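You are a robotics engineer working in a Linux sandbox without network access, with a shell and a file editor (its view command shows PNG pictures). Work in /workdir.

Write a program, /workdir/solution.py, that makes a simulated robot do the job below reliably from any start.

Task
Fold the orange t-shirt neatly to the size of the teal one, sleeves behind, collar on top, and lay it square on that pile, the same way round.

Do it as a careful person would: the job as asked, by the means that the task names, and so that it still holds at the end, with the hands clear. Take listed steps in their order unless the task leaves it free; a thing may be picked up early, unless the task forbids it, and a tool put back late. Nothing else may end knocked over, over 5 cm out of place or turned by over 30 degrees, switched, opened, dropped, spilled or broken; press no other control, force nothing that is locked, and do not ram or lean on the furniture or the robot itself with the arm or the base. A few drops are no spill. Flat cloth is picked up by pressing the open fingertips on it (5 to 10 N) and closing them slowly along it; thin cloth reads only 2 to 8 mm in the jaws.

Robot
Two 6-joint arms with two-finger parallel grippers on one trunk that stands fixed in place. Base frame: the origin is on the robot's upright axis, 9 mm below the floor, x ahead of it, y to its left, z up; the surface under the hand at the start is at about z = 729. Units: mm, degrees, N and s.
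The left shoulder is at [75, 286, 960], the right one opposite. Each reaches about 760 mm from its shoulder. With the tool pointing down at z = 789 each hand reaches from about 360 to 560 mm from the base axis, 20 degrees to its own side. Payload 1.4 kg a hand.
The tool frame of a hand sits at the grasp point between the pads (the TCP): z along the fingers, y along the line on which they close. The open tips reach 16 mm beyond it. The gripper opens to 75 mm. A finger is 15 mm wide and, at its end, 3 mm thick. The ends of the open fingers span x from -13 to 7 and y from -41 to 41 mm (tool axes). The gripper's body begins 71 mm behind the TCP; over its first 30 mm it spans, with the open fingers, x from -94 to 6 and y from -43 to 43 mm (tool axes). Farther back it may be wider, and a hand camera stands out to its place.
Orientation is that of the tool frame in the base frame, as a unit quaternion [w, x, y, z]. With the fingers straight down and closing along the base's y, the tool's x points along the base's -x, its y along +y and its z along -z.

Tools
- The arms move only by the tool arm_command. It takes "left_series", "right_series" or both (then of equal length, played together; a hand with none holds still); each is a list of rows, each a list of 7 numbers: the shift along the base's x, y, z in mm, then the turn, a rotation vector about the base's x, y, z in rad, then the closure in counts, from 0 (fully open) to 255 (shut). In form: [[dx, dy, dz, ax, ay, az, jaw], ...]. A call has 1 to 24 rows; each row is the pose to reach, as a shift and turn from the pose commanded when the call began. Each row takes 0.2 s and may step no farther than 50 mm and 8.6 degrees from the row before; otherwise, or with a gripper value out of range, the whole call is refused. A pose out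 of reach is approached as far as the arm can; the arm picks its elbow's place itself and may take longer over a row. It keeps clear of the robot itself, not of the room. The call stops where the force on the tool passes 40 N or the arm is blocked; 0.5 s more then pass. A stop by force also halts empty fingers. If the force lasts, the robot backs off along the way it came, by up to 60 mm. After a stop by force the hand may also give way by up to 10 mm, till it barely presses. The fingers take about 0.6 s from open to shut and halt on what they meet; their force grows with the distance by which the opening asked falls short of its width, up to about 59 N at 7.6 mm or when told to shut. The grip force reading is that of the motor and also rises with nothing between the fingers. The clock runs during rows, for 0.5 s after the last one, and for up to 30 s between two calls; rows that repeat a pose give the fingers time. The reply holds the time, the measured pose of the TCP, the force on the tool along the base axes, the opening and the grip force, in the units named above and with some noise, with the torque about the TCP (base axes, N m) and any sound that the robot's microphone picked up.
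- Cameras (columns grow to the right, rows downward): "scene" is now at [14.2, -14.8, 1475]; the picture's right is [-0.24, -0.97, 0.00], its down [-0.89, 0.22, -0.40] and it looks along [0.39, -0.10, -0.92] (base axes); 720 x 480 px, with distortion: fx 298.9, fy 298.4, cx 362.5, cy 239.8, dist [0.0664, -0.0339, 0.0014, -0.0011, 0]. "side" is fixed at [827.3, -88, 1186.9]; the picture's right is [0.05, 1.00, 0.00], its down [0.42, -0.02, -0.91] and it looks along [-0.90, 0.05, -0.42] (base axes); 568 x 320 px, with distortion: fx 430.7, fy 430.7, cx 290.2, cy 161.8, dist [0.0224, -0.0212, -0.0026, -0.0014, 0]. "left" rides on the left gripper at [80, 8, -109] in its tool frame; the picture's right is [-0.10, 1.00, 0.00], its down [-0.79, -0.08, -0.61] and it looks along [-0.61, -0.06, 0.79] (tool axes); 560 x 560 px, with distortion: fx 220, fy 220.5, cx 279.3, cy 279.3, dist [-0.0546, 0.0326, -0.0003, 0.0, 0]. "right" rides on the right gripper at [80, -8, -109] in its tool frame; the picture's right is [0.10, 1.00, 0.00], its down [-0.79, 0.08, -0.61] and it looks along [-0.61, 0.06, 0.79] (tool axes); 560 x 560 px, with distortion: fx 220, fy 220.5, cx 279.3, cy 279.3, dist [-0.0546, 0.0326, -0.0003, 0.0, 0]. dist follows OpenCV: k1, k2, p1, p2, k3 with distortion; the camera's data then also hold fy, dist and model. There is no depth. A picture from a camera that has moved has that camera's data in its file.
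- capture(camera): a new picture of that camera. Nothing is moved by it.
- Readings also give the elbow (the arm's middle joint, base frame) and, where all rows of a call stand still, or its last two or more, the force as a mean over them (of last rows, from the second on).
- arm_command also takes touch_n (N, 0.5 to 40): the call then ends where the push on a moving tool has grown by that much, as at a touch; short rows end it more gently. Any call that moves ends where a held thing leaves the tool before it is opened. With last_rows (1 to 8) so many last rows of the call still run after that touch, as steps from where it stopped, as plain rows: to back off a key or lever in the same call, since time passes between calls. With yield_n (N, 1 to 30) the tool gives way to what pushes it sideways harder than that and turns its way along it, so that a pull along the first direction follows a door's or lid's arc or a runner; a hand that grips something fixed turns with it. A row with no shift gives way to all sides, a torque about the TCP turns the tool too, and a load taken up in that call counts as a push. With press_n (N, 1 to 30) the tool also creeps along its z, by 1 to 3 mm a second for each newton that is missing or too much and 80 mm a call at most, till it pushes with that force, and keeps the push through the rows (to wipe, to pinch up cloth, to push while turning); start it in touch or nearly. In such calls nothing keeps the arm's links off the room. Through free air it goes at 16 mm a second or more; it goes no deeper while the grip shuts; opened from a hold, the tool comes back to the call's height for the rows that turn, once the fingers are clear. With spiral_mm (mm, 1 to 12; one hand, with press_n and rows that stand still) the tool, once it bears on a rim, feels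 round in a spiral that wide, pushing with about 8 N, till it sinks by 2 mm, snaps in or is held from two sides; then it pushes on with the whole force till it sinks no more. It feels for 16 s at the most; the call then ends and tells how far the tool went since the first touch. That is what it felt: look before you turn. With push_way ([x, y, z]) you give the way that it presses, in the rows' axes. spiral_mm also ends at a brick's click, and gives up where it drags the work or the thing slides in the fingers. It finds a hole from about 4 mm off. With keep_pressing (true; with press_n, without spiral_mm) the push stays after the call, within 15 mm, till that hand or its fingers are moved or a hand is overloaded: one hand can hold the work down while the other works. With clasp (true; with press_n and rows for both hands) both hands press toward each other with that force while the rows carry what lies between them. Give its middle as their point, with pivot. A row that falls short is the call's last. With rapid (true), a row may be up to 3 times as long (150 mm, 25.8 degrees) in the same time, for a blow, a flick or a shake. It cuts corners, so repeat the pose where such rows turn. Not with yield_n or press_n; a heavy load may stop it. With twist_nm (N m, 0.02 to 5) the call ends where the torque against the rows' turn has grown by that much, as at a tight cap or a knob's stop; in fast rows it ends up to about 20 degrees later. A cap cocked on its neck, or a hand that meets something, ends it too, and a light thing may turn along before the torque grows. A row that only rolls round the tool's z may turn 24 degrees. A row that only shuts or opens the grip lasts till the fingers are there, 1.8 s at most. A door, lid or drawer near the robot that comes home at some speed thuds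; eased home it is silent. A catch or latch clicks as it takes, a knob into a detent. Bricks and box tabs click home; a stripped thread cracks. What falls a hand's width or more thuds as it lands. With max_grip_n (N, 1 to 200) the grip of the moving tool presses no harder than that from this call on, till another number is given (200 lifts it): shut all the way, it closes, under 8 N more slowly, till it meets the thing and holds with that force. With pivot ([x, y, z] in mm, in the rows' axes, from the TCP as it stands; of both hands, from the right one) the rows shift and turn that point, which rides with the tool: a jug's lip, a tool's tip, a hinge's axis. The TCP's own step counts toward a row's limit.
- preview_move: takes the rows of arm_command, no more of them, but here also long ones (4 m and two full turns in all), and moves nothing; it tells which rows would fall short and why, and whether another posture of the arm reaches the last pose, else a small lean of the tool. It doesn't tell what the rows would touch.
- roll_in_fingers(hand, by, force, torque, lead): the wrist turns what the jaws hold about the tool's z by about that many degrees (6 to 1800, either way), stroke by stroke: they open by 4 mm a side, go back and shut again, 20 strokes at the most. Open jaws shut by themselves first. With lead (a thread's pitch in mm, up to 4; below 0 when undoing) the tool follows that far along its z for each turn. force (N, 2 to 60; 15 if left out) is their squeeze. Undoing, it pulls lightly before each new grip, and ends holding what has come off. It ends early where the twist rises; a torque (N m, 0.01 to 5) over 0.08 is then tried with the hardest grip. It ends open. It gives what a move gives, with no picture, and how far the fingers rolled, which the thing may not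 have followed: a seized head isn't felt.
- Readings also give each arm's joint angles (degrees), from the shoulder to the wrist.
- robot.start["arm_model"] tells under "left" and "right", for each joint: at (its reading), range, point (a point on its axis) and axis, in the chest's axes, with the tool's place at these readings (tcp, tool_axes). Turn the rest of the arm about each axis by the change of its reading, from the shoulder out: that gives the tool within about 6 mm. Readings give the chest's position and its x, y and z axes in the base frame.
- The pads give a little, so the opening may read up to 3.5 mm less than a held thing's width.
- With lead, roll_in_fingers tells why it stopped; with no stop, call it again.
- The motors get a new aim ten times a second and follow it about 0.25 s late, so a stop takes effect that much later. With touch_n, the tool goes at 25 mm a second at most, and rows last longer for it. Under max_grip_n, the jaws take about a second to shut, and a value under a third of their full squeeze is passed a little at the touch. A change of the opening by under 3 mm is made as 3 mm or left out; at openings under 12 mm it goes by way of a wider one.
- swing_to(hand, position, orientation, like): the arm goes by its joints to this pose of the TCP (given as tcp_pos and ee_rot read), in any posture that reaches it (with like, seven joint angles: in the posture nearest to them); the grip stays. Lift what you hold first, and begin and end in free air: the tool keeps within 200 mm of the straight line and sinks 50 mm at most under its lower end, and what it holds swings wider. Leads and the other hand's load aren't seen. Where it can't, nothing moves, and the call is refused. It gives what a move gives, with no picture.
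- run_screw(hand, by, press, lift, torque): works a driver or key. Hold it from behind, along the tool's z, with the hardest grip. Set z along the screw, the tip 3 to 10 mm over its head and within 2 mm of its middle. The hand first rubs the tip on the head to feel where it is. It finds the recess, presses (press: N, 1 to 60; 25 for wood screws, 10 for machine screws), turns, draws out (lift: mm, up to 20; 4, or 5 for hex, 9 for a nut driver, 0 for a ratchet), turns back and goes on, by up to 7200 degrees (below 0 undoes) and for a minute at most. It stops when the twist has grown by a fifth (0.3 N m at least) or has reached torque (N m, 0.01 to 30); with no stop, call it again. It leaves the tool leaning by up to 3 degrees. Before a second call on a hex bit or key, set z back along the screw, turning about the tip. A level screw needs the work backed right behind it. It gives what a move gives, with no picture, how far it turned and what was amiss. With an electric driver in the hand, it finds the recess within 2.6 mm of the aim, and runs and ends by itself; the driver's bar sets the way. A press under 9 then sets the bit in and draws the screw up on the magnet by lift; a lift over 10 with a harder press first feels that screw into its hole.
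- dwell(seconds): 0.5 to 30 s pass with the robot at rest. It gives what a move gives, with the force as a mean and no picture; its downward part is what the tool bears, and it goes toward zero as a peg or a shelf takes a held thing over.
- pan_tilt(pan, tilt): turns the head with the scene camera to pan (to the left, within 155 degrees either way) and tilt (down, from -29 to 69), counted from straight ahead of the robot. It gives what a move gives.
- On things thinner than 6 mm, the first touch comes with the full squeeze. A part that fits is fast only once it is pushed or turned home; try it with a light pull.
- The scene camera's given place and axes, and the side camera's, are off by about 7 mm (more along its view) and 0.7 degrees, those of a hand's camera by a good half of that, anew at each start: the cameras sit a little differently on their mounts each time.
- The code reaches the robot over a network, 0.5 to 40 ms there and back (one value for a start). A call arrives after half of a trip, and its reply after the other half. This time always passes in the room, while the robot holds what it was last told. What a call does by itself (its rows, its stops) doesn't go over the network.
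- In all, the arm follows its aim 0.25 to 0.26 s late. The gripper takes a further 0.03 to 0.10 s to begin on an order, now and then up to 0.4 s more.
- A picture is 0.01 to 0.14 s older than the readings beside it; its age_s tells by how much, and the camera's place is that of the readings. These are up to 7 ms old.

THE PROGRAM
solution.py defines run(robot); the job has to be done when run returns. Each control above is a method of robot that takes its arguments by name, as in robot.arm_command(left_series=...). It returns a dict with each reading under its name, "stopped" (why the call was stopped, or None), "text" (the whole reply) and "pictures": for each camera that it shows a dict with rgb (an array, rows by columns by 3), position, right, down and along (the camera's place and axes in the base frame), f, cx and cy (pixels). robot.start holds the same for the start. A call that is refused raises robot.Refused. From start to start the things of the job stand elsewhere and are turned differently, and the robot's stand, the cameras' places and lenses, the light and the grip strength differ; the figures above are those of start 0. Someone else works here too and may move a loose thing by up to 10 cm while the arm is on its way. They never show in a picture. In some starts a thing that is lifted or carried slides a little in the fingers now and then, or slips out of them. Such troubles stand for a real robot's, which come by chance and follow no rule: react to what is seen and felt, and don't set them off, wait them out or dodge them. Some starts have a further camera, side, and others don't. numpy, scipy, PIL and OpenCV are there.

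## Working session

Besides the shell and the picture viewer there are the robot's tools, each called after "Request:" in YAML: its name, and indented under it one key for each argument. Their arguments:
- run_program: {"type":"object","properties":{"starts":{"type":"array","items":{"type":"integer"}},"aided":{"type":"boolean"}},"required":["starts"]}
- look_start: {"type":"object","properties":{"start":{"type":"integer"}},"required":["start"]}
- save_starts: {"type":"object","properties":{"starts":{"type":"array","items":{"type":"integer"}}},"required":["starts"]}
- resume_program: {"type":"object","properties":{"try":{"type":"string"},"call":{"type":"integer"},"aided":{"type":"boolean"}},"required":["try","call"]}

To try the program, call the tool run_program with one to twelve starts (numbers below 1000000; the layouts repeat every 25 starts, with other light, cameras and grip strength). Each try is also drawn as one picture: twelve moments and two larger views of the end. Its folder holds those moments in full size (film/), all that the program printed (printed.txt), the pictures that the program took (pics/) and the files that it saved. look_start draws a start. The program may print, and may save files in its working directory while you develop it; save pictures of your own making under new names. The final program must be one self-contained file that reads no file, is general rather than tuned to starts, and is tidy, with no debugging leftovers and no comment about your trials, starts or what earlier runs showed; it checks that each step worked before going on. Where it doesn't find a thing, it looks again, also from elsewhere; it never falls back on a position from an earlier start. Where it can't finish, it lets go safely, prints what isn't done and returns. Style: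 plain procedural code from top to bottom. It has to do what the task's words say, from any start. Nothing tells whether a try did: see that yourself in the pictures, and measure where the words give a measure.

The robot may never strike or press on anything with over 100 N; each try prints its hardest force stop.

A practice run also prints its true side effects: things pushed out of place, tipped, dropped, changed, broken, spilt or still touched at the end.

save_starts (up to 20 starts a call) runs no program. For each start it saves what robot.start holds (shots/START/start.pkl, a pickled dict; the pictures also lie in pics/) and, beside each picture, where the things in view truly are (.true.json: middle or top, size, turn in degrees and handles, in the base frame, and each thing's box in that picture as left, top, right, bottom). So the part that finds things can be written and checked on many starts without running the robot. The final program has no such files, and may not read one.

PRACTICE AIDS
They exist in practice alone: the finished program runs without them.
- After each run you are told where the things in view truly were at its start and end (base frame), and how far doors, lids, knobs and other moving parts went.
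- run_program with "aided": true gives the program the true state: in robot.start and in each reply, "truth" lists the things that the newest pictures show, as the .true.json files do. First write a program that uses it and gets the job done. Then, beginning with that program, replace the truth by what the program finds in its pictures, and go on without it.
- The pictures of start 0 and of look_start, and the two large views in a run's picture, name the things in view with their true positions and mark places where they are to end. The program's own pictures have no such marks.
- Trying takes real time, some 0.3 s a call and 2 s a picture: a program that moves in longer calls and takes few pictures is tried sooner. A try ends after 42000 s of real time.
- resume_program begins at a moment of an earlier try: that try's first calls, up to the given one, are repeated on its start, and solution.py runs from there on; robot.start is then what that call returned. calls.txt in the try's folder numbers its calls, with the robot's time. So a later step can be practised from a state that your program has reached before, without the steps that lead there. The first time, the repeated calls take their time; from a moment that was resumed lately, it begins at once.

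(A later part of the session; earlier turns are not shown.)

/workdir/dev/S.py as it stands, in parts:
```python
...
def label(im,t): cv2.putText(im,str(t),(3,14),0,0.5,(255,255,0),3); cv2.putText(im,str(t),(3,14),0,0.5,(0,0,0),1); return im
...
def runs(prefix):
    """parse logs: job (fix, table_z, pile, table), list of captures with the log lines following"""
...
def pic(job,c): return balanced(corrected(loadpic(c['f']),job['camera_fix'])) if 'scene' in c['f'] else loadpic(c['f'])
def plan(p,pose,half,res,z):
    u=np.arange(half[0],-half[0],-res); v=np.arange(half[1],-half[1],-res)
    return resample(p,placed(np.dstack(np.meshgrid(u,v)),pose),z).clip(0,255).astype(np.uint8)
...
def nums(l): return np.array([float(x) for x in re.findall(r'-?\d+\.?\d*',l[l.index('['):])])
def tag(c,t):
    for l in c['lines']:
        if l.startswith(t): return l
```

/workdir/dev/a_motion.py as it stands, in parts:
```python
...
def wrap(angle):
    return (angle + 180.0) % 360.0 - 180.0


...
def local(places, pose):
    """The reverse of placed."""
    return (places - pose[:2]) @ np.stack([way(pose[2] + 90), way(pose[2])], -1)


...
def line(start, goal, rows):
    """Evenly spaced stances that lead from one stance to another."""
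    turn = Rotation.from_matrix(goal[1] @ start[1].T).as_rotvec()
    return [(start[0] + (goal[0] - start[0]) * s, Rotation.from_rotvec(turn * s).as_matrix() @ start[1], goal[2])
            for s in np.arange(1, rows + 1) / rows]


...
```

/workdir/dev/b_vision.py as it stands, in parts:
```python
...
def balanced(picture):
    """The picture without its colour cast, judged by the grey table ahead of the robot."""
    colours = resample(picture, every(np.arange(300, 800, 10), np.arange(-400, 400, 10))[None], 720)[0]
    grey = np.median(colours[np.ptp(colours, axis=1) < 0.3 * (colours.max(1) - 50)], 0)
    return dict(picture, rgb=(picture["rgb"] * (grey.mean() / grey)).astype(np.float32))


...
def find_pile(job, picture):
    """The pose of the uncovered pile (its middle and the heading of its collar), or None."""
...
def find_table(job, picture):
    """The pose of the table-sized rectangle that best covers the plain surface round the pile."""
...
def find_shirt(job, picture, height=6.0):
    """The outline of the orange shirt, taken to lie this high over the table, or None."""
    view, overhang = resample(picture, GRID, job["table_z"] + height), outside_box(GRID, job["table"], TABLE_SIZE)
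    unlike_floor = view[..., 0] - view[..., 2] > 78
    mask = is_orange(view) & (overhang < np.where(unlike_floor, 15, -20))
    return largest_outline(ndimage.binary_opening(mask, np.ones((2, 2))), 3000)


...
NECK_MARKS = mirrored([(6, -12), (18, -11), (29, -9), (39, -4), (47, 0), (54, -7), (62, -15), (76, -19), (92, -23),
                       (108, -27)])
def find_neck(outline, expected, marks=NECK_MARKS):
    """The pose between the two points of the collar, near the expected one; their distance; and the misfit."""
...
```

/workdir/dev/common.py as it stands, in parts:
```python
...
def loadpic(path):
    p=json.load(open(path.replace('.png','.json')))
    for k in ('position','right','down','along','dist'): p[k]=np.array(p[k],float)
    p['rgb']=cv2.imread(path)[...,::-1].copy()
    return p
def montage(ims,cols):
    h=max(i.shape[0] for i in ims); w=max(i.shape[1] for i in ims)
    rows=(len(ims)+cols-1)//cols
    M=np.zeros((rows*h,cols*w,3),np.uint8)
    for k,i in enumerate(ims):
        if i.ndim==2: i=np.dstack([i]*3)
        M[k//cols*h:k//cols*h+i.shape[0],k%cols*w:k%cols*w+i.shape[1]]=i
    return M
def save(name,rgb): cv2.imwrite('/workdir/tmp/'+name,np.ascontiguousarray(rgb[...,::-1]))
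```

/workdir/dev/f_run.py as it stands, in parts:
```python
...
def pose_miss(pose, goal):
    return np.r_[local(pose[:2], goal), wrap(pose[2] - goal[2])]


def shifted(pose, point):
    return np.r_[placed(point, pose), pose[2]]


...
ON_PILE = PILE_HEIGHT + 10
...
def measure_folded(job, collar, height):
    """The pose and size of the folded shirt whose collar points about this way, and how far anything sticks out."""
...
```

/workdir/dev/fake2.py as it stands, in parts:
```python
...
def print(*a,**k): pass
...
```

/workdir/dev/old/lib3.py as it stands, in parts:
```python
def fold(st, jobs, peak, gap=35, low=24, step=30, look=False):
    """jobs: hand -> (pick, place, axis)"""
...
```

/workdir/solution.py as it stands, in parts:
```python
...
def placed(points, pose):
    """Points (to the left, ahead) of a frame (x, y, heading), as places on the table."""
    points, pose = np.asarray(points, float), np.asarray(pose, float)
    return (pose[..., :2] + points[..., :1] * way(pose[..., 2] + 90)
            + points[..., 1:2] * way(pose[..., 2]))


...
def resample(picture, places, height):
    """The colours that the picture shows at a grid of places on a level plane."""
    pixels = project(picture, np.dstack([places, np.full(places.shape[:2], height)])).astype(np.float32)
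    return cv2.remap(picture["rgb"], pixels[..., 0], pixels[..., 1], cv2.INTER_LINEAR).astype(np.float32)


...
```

View /workdir/runs/079_start704/film.png

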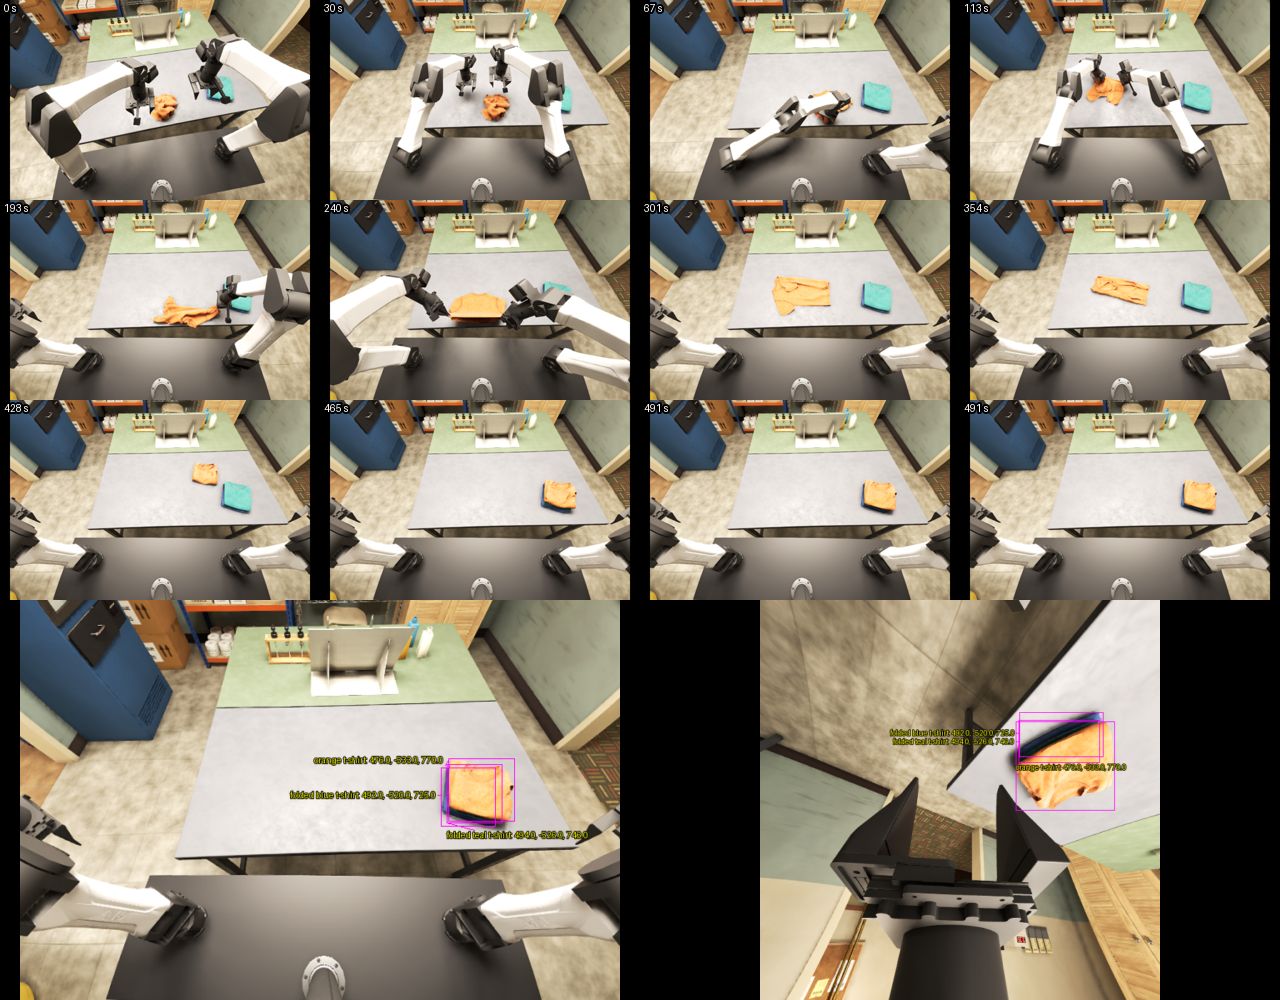

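```bash
cd /workdir/dev && cat > ends.py <<'EOF'
"""ends.py RUN "{start:(table_z,dx,dy,dturn)}": last picture of unaided runs against the pile's outline"""
exec(open('S.py').read())
Z=eval(sys.argv[2]); ims=[]; N=int(sys.argv[3]) if len(sys.argv)>3 else 330
for n,(z,*mv) in Z.items():
    fs=sorted(glob.glob(f'/workdir/runs/{sys.argv[1]}_start{n}/pics/*scene.png'),key=lambda f:int(os.path.basename(f).split('_')[0]))
    fs=[f for f in fs if not os.path.basename(f).startswith('000')]
    j={'table_z':z,'pile':None}; P=balanced(loadpic(fs[-1]))
    P0=next(p for p in (loadpic(f) for f in fs) if np.allclose(p['along'],P['along'],atol=.01)); P0=balanced(P0)
    j['pile']=find_pile(j,P0); j['table']=find_table(j,P0); j['pile']=j['pile']+(mv or 0)
    see_shirt=lambda job,h:(find_shirt(job,P,h),P); f,size,jut=measure_folded(j,j['pile'][2],ON_PILE); o=local(see_shirt(j,ON_PILE)[0],j['pile'])
    print(n,'size',size.round(),'miss',pose_miss(f,j['pile']).round(),'jut %.0f'%jut,'extreme edges vs pile',(np.r_[o.max(0),-o.min(0)]-[94.5,114.5,94.5,114.5]).round())
    H=155; im=plan(P,j['pile'],(H,H),2*H/N,z+ON_PILE)[:N,:N].copy(); q=lambda v:tuple((N/2+np.array(v)*N/2/H).astype(int).tolist())
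    cv2.rectangle(im,q((-94.5,-114.5)),q((94.5,114.5)),(0,0,255)); ims.append(label(im,n))
save('m.png',montage(ims,4))
EOF
python3 ends.py 079 "{700:(725,),702:(722,),704:(716,),706:(714,),708:(730,),710:(717,),712:(712,),714:(718,),716:(728,),718:(722,),720:(726,),722:(725,)}"
```

```text
700 size [196. 234.] miss [-5.  9. -0.] jut 4 extreme edges vs pile [-1. 15. 12. -4.]
702 size [187. 229.] miss [-7.  4. -2.] jut 4 extreme edges vs pile [-5.  3.  9.  1.]
704 size [201. 231.] miss [-5. -4.  2.] jut 9 extreme edges vs pile [ 2.  6. 19.  8.]
706 size [196. 224.] miss [2. 3. 5.] jut 3 extreme edges vs pile [11.  0.  8. -1.]
708 size [197. 226.] miss [0. 0. 1.] jut 7 extreme edges vs pile [8. 2. 5. 5.]
710 size [186. 231.] miss [-1. -0.  0.] jut 5 extreme edges vs pile [3. 2. 1. 6.]
712 size [193. 225.] miss [-1.  7.  7.] jut 3 extreme edges vs pile [ 9.  5. 12. -4.]
714 size [197. 225.] miss [-6. 11. -7.] jut 3 extreme edges vs pile [12. 15. 13. -6.]
716 size [197. 227.] miss [ 2.  0. -2.] jut 3 extreme edges vs pile [8. 0. 4. 2.]
718 size [192. 228.] miss [-5. 11. -3.] jut 9 extreme edges vs pile [ 1. 14. 16. -7.]
720 size [198. 219.] miss [-22.  -5.  -9.] jut 5 extreme edges vs pile [-10.   1.  40.  11.]
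722 size [197. 227.] miss [-2.  9. -6.] jut 3 extreme edges vs pile [10. 12. 11. -8.]
```

View /workdir/tmp/m.png

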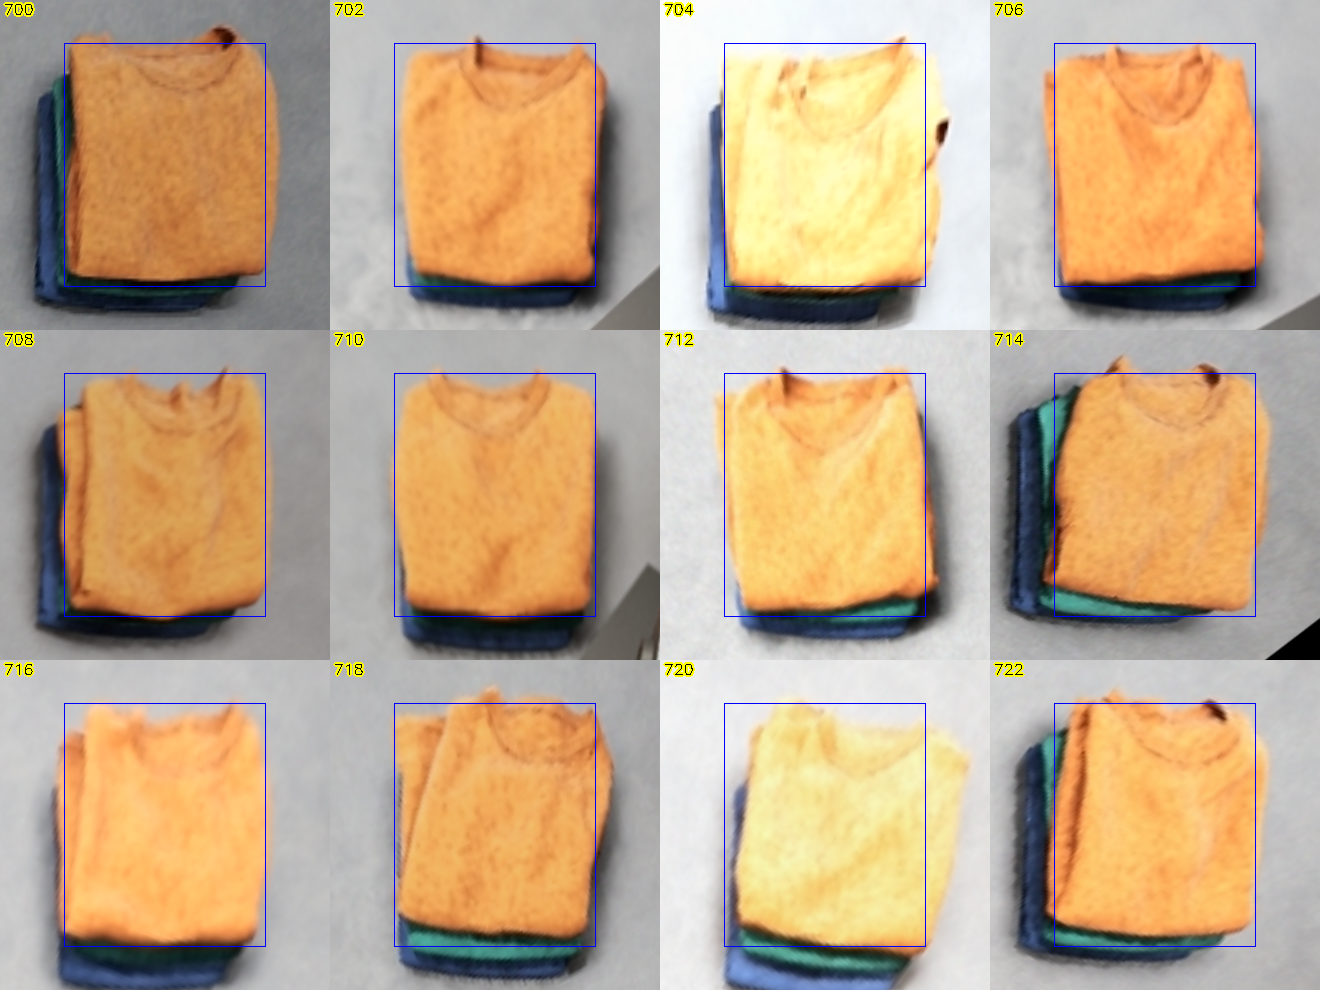

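```bash
cd /workdir/dev && cat > t41.py <<'EOF'
exec(open('S.py').read())
R=[]
for r in '070,075,076,077,078'.split(','):
  for j in runs(r):
    row=None
    for c in j['caps']:
        if not c['truth']: continue
        neck=np.array(c['truth'][1][:2])
        if tag(c,'PLAN strip'):
            v=nums(tag(c,'PLAN strip')); row={'n':j['n'],'s':-local(neck,v[:3])[0],'p':[],'t':[],'a':[]}
        if row and tag(c,'PLAN packet'): v=nums(tag(c,'PLAN packet')); row['p'].append(local(neck,v[:3])[0]); row['a'].append(v[2])
        if row and tag(c,'PLAN top'):
            v=nums(tag(c,'PLAN top')); f=shifted(v[:3],v[3:5])+[0,0,v[5]]; row['t'].append(local(neck,f)[0])
            if len(row['t'])==1: R.append(row)
M=np.array([(r['n'],r['n']%25,r['s'],r['p'][0],r['p'][-1],r['t'][0],r['t'][-1],wrap(r['a'][-1]-r['a'][0])) for r in R])
for m in M[-34:]: print(*m.round().astype(int))
print(M[:,2:7].mean(0),M[:,2:7].std(0)); D=np.diff(M[:,2:7]); print(D.mean(0),D.std(0))
EOF
python3 t41.py
```

```text
445 20 -12 -9 -12 -22 -20 54
446 21 -9 -12 -15 -12 -11 51
449 24 7 5 7 6 9 -49
454 4 -12 -9 -16 -26 -25 47
455 5 22 33 36 29 30 51
457 7 -14 -26 -26 -20 -19 44
464 14 4 5 6 9 11 -20
465 15 11 11 8 -8 -6 -2
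466 16 -19 -18 -22 -20 -21 56
468 18 -11 -21 -13 -10 -11 -27
470 20 -8 -14 -15 -19 -18 67
471 21 -5 -22 -17 -12 -10 46
472 22 7 8 7 4 4 15
476 1 -12 -4 1 -2 -2 -9
477 2 -15 -19 -18 -15 -16 -30
481 6 -6 -19 -19 -26 -25 -30
483 8 0 1 1 -7 -11 -82
484 9 -16 -9 -8 -8 -9 -27
487 12 -9 -10 -14 -15 -17 -4
488 13 8 12 12 4 4 -16
491 16 -11 -8 -14 -12 -11 62
492 17 -16 -17 -15 -25 -24 -56
495 20 0 -9 -15 -16 -13 68
499 24 5 14 14 9 9 -37
500 0 10 1 -1 -4 -2 -27
503 3 -11 9 8 1 2 65
510 10 11 2 8 5 5 -96
511 11 6 6 10 6 5 -55
513 13 9 19 17 8 10 -18
521 21 -10 -19 -18 -17 -16 33
524 24 8 -3 -2 0 2 -46
569 19 -10 -16 -16 -23 -20 68
594 19 -8 -25 -21 -25 -28 67
619 19 8 -1 3 5 4 -78
[ -4.4  -7.1  -7.4 -10.5  -9.7] [10.5 13.4 13.5 12.7 13. ]
[-2.7 -0.3 -3.   0.8] [8.3 4.2 4.7 1.7]
```

```bash
cd /workdir/dev && cat > t42.py <<'EOF'
exec(open('S.py').read())
R=[]; ims=[]
for r in '076,077,078'.split(','):
  for j in runs(r):
    row=None
    for c in j['caps']:
        if not c['truth']: continue
        neck=np.array(c['truth'][1][:2])
        if tag(c,'PLAN neck'): v=nums(tag(c,'PLAN neck')); a=local(neck,v[:3])[0]
        if tag(c,'PLAN S1'): v=nums(tag(c,'PLAN S1')); sd=np.sign(v[7]); b=local(neck,v[:3])[0]+60*sd; fold=v[3:7]
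        if tag(c,'PLAN strip') and tag(c,'<< pinch'):
            v=nums(tag(c,'PLAN strip')); s=local(neck,v[:3]); R.append((j['n'],sd,a,b,*fold,s[0]))
            ps=shifted(v[:3],(0,0)); im=plan(pic(j,c),ps,(115,230),1.5,j['table_z']+12).copy(); q=lambda p:tuple(((np.array([115,230])-p)/1.5).astype(int).tolist())
            cv2.circle(im,q(s),2,(0,0,255),-1); cv2.line(im,q((0,230)),q((0,-230)),(0,160,0)); ims.append(label(im,j['n']))
R=np.array(R); print(R.mean(0),R.std(0)); print(R[:,1].astype(int)); print(R[:,3].round().astype(int)); print(R[:,-1].round().astype(int))
save('m.png',montage(ims[-27:],9))
EOF
python3 t42.py
```

```text
[494.6   0.1  -1.8   0.1  95.3  94.   91.7  80.3   1.3] [34.6  1.   4.6  3.7  5.7  6.6  8.7 15.  10.1]
[ 1 -1  1 -1 -1  1  1  1  1  1  1  1 -1 -1  1  1  1 -1  1  1 -1  1  1  1 -1 -1 -1 -1 -1 -1 -1  1 -1 -1 -1  1 -1  1  1  1 -1]
[ 4  0  3  0  7 -2  2  3 -5  0  0  0 -4 -4  1  0  1  1 -3  0 -7 -1  1 -6 -1 -1 -1 -1 -1 -1 -1 11 -2  2 -7  6  2 10  0  1  0]
[ 12 -22  14  -4 -11  19  10  11   8   1   0   5  -7  -7  12  15   6   0  16   9  -8  11  16   0  -9  -7 -10  -4 -11  -5 -10  11 -11  -6  -9  10  -8   9  10   8  -8]
```

View /workdir/tmp/m.png

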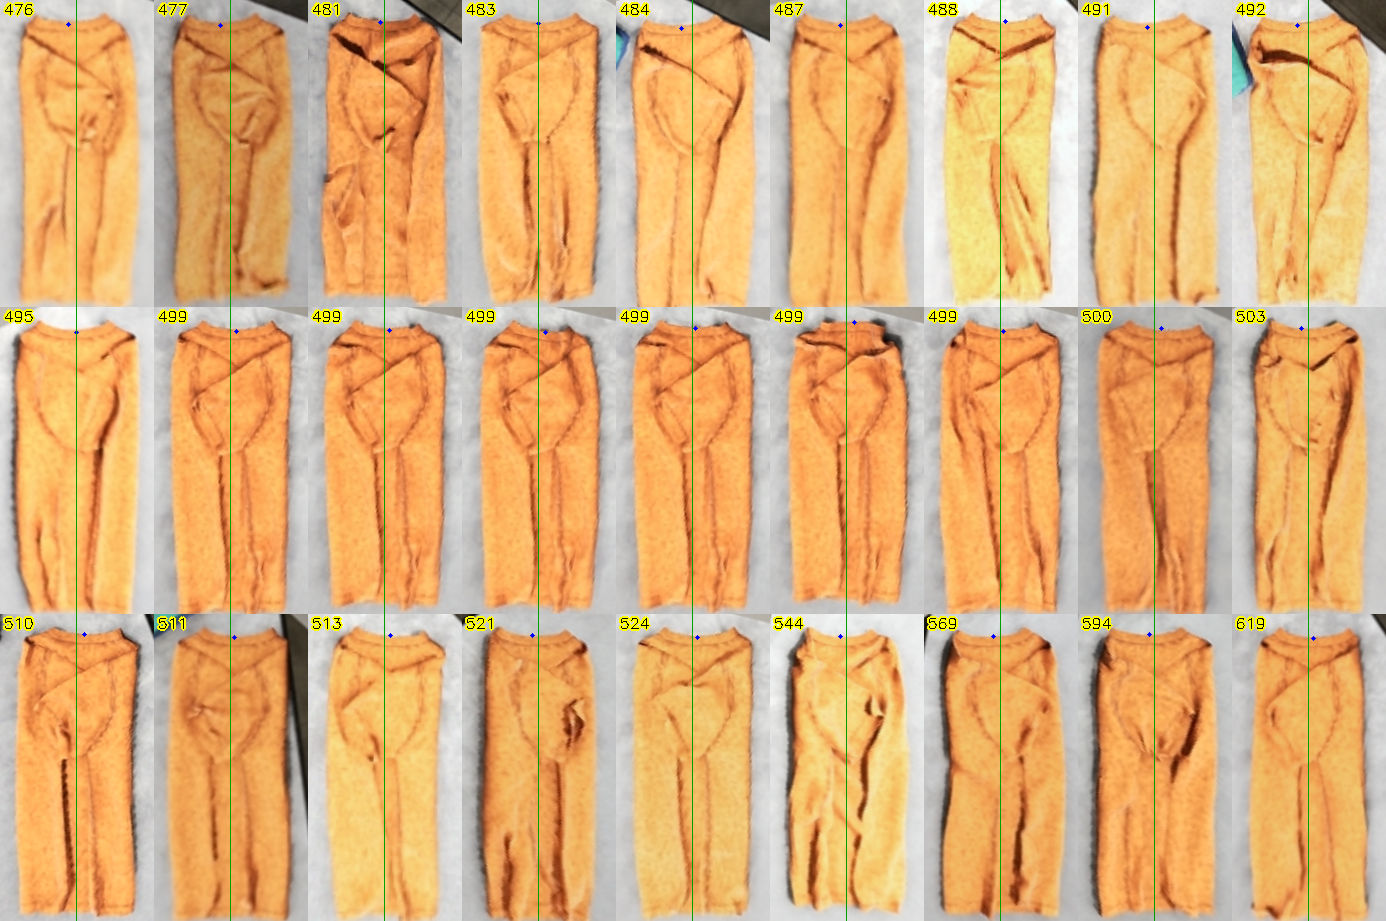

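```bash
cd /workdir/dev && cat > t43.py <<'EOF'
exec(open('S.py').read())
R=[]
for r in '075,076,077,078'.split(','):
  for j in runs(r):
    row=None
    for c in j['caps']:
        if not c['truth']: continue
        neck=np.array(c['truth'][1][:2])
        if tag(c,'PLAN S1'): v=nums(tag(c,'PLAN S1')); sd=np.sign(v[7]); fold=v[3:7]
        if tag(c,'PLAN strip') and tag(c,'<< pinch') and 'True' in tag(c,'<< pinch'):
            v=nums(tag(c,'PLAN strip')); sp=v[:3]; s=local(neck,sp)[0]; w=v[3:7].mean(); k=[i for i,l in enumerate(c['lines']) if l.startswith('<< pinch')][0]
            P=[np.array([local(nums(p)[:2],sp) for p in re.findall(r'\| [lr] (\[[^\]]*\])',l)]) for l in c['lines'][k-1:k+3]]
            row=[j['n'],sd,fold[:3].mean(),w,w/2+sd*s,w/2-sd*s,wrap(sp[2]-180),*sp[:2],P[0][:,0].mean(),P[-1][:,0].mean(),s] if all(len(p)==2 for p in (P[0],P[-1])) else None
        if row and tag(c,'PLAN packet'):
            v=nums(tag(c,'PLAN packet')); R.append(row+[local(neck,sp)[0]-row[-1],-local(neck,v[:3])[0]-row[-1]]); row=None
R=np.array(R); names='n sd first w a1 a2 head x y p0 p1 s dtrue dpack'.split()
print(names); print(R.mean(0)); print(R.std(0))
def reg(y,xs):
    A=np.c_[R[:,[names.index(k) for k in xs]],np.ones(len(R))]; Y=R[:,names.index(y)]; H=A@np.linalg.pinv(A); print(y,xs,['%.3f'%v for v in np.linalg.pinv(A)@Y],'cv %.1f'%((Y-H@Y)/(1-np.diag(H))).std())
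reg('a1',['first']); reg('a2',['first']); reg('w',['first']); reg('a2',['first','sd'])
for y in('dtrue','dpack'):
  for xs in (['sd'],['head'],['y'],['p0','p1'],['head','y'],['p0','p1','head'],['p0','p1','head','y'],['s']): reg(y,xs)
for r in R[np.argsort(R[:,6])]: print(*r[[0,1,6,7,8,9,10,12,13]].round().astype(int))
EOF
python3 t43.py
```

```text
['n', 'sd', 'first', 'w', 'a1', 'a2', 'head', 'x', 'y', 'p0', 'p1', 's', 'dtrue', 'dpack']
[478.2   0.3  94.9 175.9  98.2  77.8 -12.1 450.8  51.5  -0.1   1.    4.9  -2.8   2. ]
[ 41.9   0.9   6.5   6.2   6.    6.1  25.4  24.9 116.6   5.5   2.1  10.4   7.9   8.3]
a1 ['first'] ['0.690', '32.628'] cv 4.2
a2 ['first'] ['-0.142', '91.256'] cv 6.4
w ['first'] ['0.548', '123.884'] cv 5.2
a2 ['first', 'sd'] ['-0.105', '-0.588', '87.881'] cv 6.5
dtrue ['sd'] ['1.042', '-3.155'] cv 8.2
dtrue ['head'] ['-0.062', '-3.567'] cv 8.2
dtrue ['y'] ['0.015', '-3.611'] cv 8.1
dtrue ['p0', 'p1'] ['0.106', '1.189', '-3.951'] cv 7.9
dtrue ['head', 'y'] ['0.021', '0.019', '-3.574'] cv 8.3
dtrue ['p0', 'p1', 'head'] ['0.278', '0.969', '-0.065', '-4.512'] cv 8.0
dtrue ['p0', 'p1', 'head', 'y'] ['0.276', '0.952', '0.008', '0.017', '-4.506'] cv 8.1
dtrue ['s'] ['-0.006', '-2.793'] cv 8.2
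dpack ['sd'] ['1.475', '1.532'] cv 8.5
dpack ['head'] ['-0.015', '1.819'] cv 8.7
dpack ['y'] ['0.013', '1.352'] cv 8.5
dpack ['p0', 'p1'] ['-0.184', '0.564', '1.442'] cv 8.6
dpack ['head', 'y'] ['0.254', '0.064', '1.795'] cv 8.4
dpack ['p0', 'p1', 'head'] ['-0.341', '0.765', '0.060', '1.955'] cv 8.7
dpack ['p0', 'p1', 'head', 'y'] ['-0.349', '0.703', '0.324', '0.063', '1.975'] cv 8.5
dpack ['s'] ['0.015', '1.931'] cv 8.7
429 1 -52 507 151 3 2 5 -3
429 1 -52 504 149 2 2 4 -9
471 1 -48 507 207 -3 3 11 16
446 1 -47 508 210 0 5 1 4
454 1 -47 496 169 4 1 -2 -4
521 1 -38 496 200 -3 3 -5 9
544 1 -37 456 180 0 3 11 24
569 1 -34 442 199 -1 2 -4 6
455 -1 -33 468 152 1 3 -7 -11
594 1 -32 446 217 -4 4 6 18
441 1 -30 432 142 -3 0 -13 -1
466 1 -30 430 165 -5 1 -6 -1
441 1 -30 432 162 -3 0 -2 4
491 1 -30 428 145 -6 0 -9 -3
445 1 -29 424 182 -1 2 -12 -3
470 1 -29 422 182 -8 1 2 6
445 1 -28 426 223 -6 2 -1 9
495 1 -28 420 163 -6 1 10 9
503 1 -27 443 105 -4 -1 -8 -19
457 1 -27 460 131 -9 0 6 12
437 1 -26 444 100 -6 0 -8 0
484 1 -19 443 -12 -7 3 -1 -7
476 1 -18 449 -12 -1 4 -8 -8
477 1 -18 463 44 -7 4 -4 4
487 1 -15 433 64 -6 0 -5 1
434 1 -13 454 16 -3 3 -14 -9
434 1 -13 439 13 -6 1 -11 4
427 1 -13 475 46 -4 4 -7 9
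468 1 -8 427 7 -2 -2 -6 9
492 1 -7 475 0 -3 5 7 1
442 1 -6 479 3 -1 3 2 2
481 1 -4 469 -14 -4 -1 -4 13
513 -1 2 442 -37 4 -4 -11 -10
488 -1 3 442 -33 3 -4 -4 -4
438 -1 9 434 -33 4 -2 -13 -5
619 -1 12 449 -65 7 0 -4 9
472 -1 14 436 -68 8 -1 -2 -1
499 -1 15 429 -64 7 -1 5 -10
524 -1 15 430 -62 7 0 11 11
449 -1 15 424 -64 9 0 -1 2
500 -1 26 434 -125 2 0 13 9
510 -1 27 451 -131 9 1 -9 9
435 -1 28 450 -134 10 1 -8 2
464 -1 30 445 -130 3 -1 -17 0
483 -1 32 441 -125 4 -2 -22 -1
465 -1 32 464 -169 6 0 -1 -1
511 -1 42 422 -27 15 2 3 1
```

```bash
cd /workdir/dev && cmp ../solution.py bak/r79/solution.py && echo same; cat > t44.py <<'EOF'
exec(open('S.py').read())
def seam_marks(picture, neck, height):
    across, down = np.meshgrid(np.arange(-100.0, 101, 2), np.arange(0.0, 141, 2))
    light = np.log(resample(picture, placed(np.dstack([across, -down]), neck), height).sum(-1) + 10)
    dark = cv2.GaussianBlur(light, (0, 0), 2.5) - cv2.GaussianBlur(light, (0, 0), 1)
    dark = np.tanh(dark / (3 * np.median(abs(dark[15:, 20:-20])) + 1e-4))
    marks = []
    for width, depth in itertools.product((19, 21, 23, 25), (18, 24, 30)):
        seam = np.zeros((19, 51), np.float32)
        cv2.ellipse(seam, (25, 18 - depth), (width, depth), 0, 0, 180, 1.0)
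        marks.append(cv2.matchTemplate(dark, seam / seam.sum(), cv2.TM_CCORR))
    return np.max(marks,0)
D=[]
for r in '070,075,076,077,078'.split(','):
  for j in runs(r):
    for kind in('packet','top'):
        cs=[c for c in j['caps'] if c['truth'] and tag(c,'PLAN '+kind)]
        for c in cs[:1]+cs[-1:]:
            l=tag(c,'PLAN '+kind); v=nums(l); Ln=float(l.split()[3]); f=v[:3] if kind=='packet' else shifted(v[:3],v[3:5])+[0,0,v[5]]
            M=seam_marks(pic(j,c),shifted(f,(0,Ln/2)),j['table_z']+(14 if kind=='packet' else 56))
            D.append((kind=='top',j['n'],local(np.array(c['truth'][1][:2]),f)[0],M))
pickle.dump(D,open('/tmp/seam.pkl','wb'))
for rows in((4,22),(6,20),(8,22),(10,26)):
  for k in(0,1):
    E=np.array([(n,t,2*M[rows[0]:rows[1]].max(0).argmax()-50,M[rows[0]:rows[1]].max(),rows[0]+M[rows[0]:rows[1]].max(1).argmax()) for kk,n,t,M in D if kk==k]); e=E[:,2]-E[:,1]
    print(rows,k,len(E),'mean %.1f sd %.1f'%(e.mean(),e.std()),'mark pct',np.round(100*np.percentile(E[:,3],[0,5,50])),'row',np.percentile(E[:,4],[0,5,50,95]),[tuple(map(int,(x[0],x[1],x[2],100*x[3]))) for x in E[abs(e)>12]])
EOF
python3 t44.py
```

```text
same
(4, 22) 0 108 mean 3.6 sd 18.6 mark pct [19. 35. 53.] row [ 4.   5.4 13.  19. ] [(400, 7, -22, 30), (401, -18, 6, 59), (408, 1, -14, 34), (411, -18, -6, 44), (420, -147, -8, 21), (421, -27, -44, 65), (421, -25, -46, 64), (427, -12, -40, 41), (429, -8, 10, 54), (434, -29, -8, 76), (435, 0, -18, 65), (435, 4, -10, 62), (454, -8, 8, 48), (454, -16, 0, 53), (455, 36, 20, 46), (457, -26, -42, 46), (465, 7, 22, 60), (471, -21, -50, 46), (471, -16, 18, 61), (472, 7, -12, 46), (476, -3, 10, 44), (476, 1, 14, 38), (483, 1, 18, 44), (483, 1, -20, 46), (488, 11, 24, 35), (488, 12, -2, 43), (499, 14, 2, 42), (503, 8, 28, 66), (513, 18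, 40, 38), (513, 17, 40, 39), (521, -18, 4, 52), (521, -17, -4, 55), (544, -33, 2, 61), (544, -24, 2, 54), (569, -15, 4, 48), (594, -25, -8, 51), (594, -20, -6, 50), (619, 3, 36, 40)]
(4, 22) 1 104 mean -1.1 sd 10.4 mark pct [34. 40. 58.] row [ 4.  6. 13. 18.] [(401, -23, -6, 49), (408, 0, -14, 50), (427, -12, 2, 49), (434, -33, -18, 68), (438, 5, -12, 52), (438, 11, -6, 57), (446, -11, 2, 55), (454, -25, -8, 47), (457, -20, -44, 34), (457, -18, -40, 56), (464, 8, -6, 65), (464, 11, -2, 62), (465, -8, 12, 61), (465, -5, 14, 60), (471, -12, 20, 34), (472, 4, -18, 58), (488, 4, -14, 52), (488, 3, -14, 67), (491, -11, -34, 41), (491, -11, -30, 36), (513, 9, -6, 61), (619, 4, -10, 41), (619, 4, -10, 51)]
(6, 20) 0 108 mean 3.1 sd 18.8 mark pct [19. 34. 53.] row [ 6.   7.  13.  18.6] [(400, 7, -22, 25), (401, -18, 6, 59), (408, 1, -14, 34), (411, -18, -6, 44), (420, -147, -8, 21), (421, -27, -44, 65), (427, -12, -40, 41), (429, -8, 10, 54), (434, -29, -8, 76), (435, 0, -18, 65), (435, 4, -10, 62), (454, -8, 8, 48), (454, -16, 0, 53), (455, 36, 22, 46), (457, -26, -42, 46), (457, -25, -42, 36), (465, 7, 22, 60), (471, -21, -50, 46), (471, -16, 18, 61), (472, 7, -12, 46), (472, 7, -18, 51), (476, -3, 10, 44), (476, 1, 14, 38), (483, 1, 18, 44), (483, 1, -16, 43), (488, 11, -12, 33), (488, 12, -2, 43), (499, 14, 2, 42), (503, 8, 28, 66), (513, 18, 40, 38), (513, 17, 40, 39), (521, -18, 4, 52), (521, -17, -4, 55), (544, -33, 2, 61), (544, -24, 2, 54), (569, -15, 4, 48), (594, -25, -8, 51), (594, -20, -6, 50), (619, 3, 36, 40)]
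(6, 20) 1 104 mean -1.4 sd 11.0 mark pct [27. 39. 57.] row [ 6.  6. 13. 18.] [(401, -23, -6, 49), (408, 0, -14, 50), (427, -12, 2, 49), (434, -33, -18, 61), (434, -5, 16, 38), (438, 5, -12, 52), (438, 11, -6, 57), (446, -11, 2, 55), (454, -25, -8, 47), (455, 29, 16, 52), (457, -20, -44, 34), (457, -18, -40, 56), (464, 8, -6, 65), (464, 11, -2, 62), (465, -8, 12, 59), (465, -5, 14, 60), (471, -12, 20, 34), (471, -10, -42, 27), (472, 4, -18, 58), (488, 4, -14, 52), (488, 3, -14, 67), (491, -11, -34, 41), (491, -11, -30, 36), (513, 9, -6, 61), (619, 4, -10, 41), (619, 4, -10, 51)]
(8, 22) 0 108 mean 3.8 sd 19.0 mark pct [16. 34. 53.] row [ 8.  8. 13. 19.] [(400, 7, 36, 15), (401, -18, 6, 59), (408, 1, -14, 34), (411, -18, -6, 44), (420, -147, -8, 21), (421, -27, -44, 65), (421, -25, 12, 51), (427, -12, -40, 41), (429, -8, 10, 54), (434, -29, -8, 76), (435, 0, -18, 65), (435, 4, -10, 62), (438, 11, -4, 56), (454, -8, 8, 48), (454, -16, 0, 53), (455, 36, 20, 46), (457, -26, -42, 46), (457, -25, -42, 36), (465, 7, 22, 60), (471, -21, -50, 46), (471, -16, 18, 61), (472, 7, -14, 36), (472, 7, -18, 51), (476, -3, 10, 44), (476, 1, 14, 38), (488, 11, -12, 33), (488, 12, -2, 43), (499, 14, 2, 42), (503, 8, 28, 66), (513, 18, 40, 37), (513, 17, 40, 39), (521, -18, 4, 52), (521, -17, -4, 55), (544, -33, 2, 61), (544, -24, 4, 52), (569, -15, 4, 48), (594, -25, -8, 51), (594, -20, -6, 50), (619, 3, 36, 40)]
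(8, 22) 1 104 mean -1.3 sd 11.4 mark pct [27. 35. 57.] row [ 8.  8. 14. 18.] [(408, 0, -14, 50), (427, -12, 2, 49), (434, -33, -18, 68), (438, 5, -12, 52), (438, 11, -6, 57), (446, -11, 2, 55), (454, -25, -8, 47), (457, -20, -44, 34), (457, -18, -40, 56), (464, 8, -6, 65), (464, 11, -2, 62), (465, -8, 12, 58), (465, -5, 14, 57), (468, -10, -28, 31), (471, -12, 20, 30), (471, -10, 36, 27), (472, 3, -18, 54), (472, 4, -18, 58), (488, 4, -14, 52), (488, 3, -14, 67), (491, -11, -34, 41), (491, -11, -30, 36), (513, 9, -6, 61), (619, 4, -10, 41), (619, 4, -10, 51)]
(10, 26) 0 108 mean 3.6 sd 19.5 mark pct [17. 32. 53.] row [10. 10. 14. 22.] [(400, 7, 42, 20), (408, 1, -12, 28), (411, -18, -6, 44), (420, -147, -8, 21), (421, -27, 18, 38), (421, -25, 12, 51), (427, -12, -40, 41), (429, -8, 10, 54), (434, -29, -8, 76), (435, 0, -18, 65), (435, 4, -10, 62), (438, 11, -4, 56), (454, -8, 8, 48), (454, -16, 0, 53), (455, 36, 20, 46), (457, -26, -42, 46), (457, -25, -42, 36), (471, -21, -50, 46), (471, -16, 18, 61), (472, 7, -26, 30), (472, 7, -18, 42), (476, -3, 10, 43), (476, 1, 14, 38), (481, -18, 8, 38), (488, 11, -12, 35), (488, 12, -2, 43), (499, 14, 2, 42), (503, 8, 28, 66), (510, 8, -16, 30), (521, -18, -6, 56), (521, -17, -4, 55), (544, -33, 2, 61), (544, -24, 4, 45), (569, -15, 4, 48), (594, -25, -8, 51), (594, -20, -6, 50), (619, 3, 36, 40)]
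(10, 26) 1 104 mean -1.2 sd 11.9 mark pct [27. 33. 57.] row [10.  10.  14.  20.8] [(400, -2, -20, 46), (408, 0, -14, 50), (427, -12, 2, 49), (434, -33, -18, 68), (438, 5, -12, 52), (438, 11, -6, 57), (446, -12, 2, 47), (446, -11, 2, 55), (454, -25, -8, 47), (455, 30, 16, 60), (457, -20, -44, 34), (457, -18, -40, 56), (464, 8, -6, 65), (464, 11, -2, 62), (468, -10, -28, 31), (471, -12, 24, 32), (471, -10, 36, 27), (472, 3, -18, 54), (472, 4, -18, 58), (481, -26, 0, 42), (488, 4, -14, 52), (488, 3, -14, 67), (491, -11, -34, 41), (491, -11, -30, 36), (511, 5, 18, 30), (513, 9, -6, 61), (619, 4, -10, 41), (619, 4, -10, 51)]
```

```bash
cd /workdir/dev && cat > t45.py <<'EOF'
exec(open('S.py').read())
D=[d for d in pickle.load(open('/tmp/seam.pkl','rb')) if d[0]]; ims=[]; E=[]; k=0
for r in '070,075,076,077,078'.split(','):
  for j in runs(r):
        cs=[c for c in j['caps'] if c['truth'] and tag(c,'PLAN top')]
        for i,c in enumerate(cs[:1]+cs[-1:]):
            M=D[k][3][4:22]; k+=1
            if not i: continue
            l=tag(c,'PLAN top'); v=nums(l); Ln=float(l.split()[3]); f=shifted(v[:3],v[3:5])+[0,0,v[5]]; P=pic(j,c)
            o=find_shirt(j,P,ON_PILE); nk,w,cost=find_neck(o,shifted(f,(0,Ln/2)),NECK_MARKS[abs(NECK_MARKS[:,0])<70])
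            t=local(np.array(c['truth'][1][:2]),f); s=2*M.max(0).argmax()-50; u=local(nk[:2],f)[0]; E.append((j['n'],t[0],s,u,cost,M.max()*100))
            if max(abs(s-t[0]),abs(u-t[0]))>12:
                im=plan(P,shifted(f,(0,55)),(120,80),1,j['table_z']+56).copy(); q=lambda p:tuple(((np.array([120,135])-p)).astype(int).tolist())
                cv2.circle(im,q(t),3,(0,0,255),-1); cv2.circle(im,q((s,30)),3,(0,160,0),-1); cv2.circle(im,q((u,122)),3,(255,0,255),-1); ims.append(label(im,j['n']))
E=np.array(E); print(E[:,1].std())
for e in (E[:,2],E[:,3],E[:,2:4].mean(1)): print('%.1f %.1f'%((e-E[:,1]).mean(),(e-E[:,1]).std()))
save('m.png',montage(ims[:24],6))
EOF
python3 t45.py
```

```text
12.751555479378892
-0.8 10.1
2.4 12.5
0.8 9.0
```

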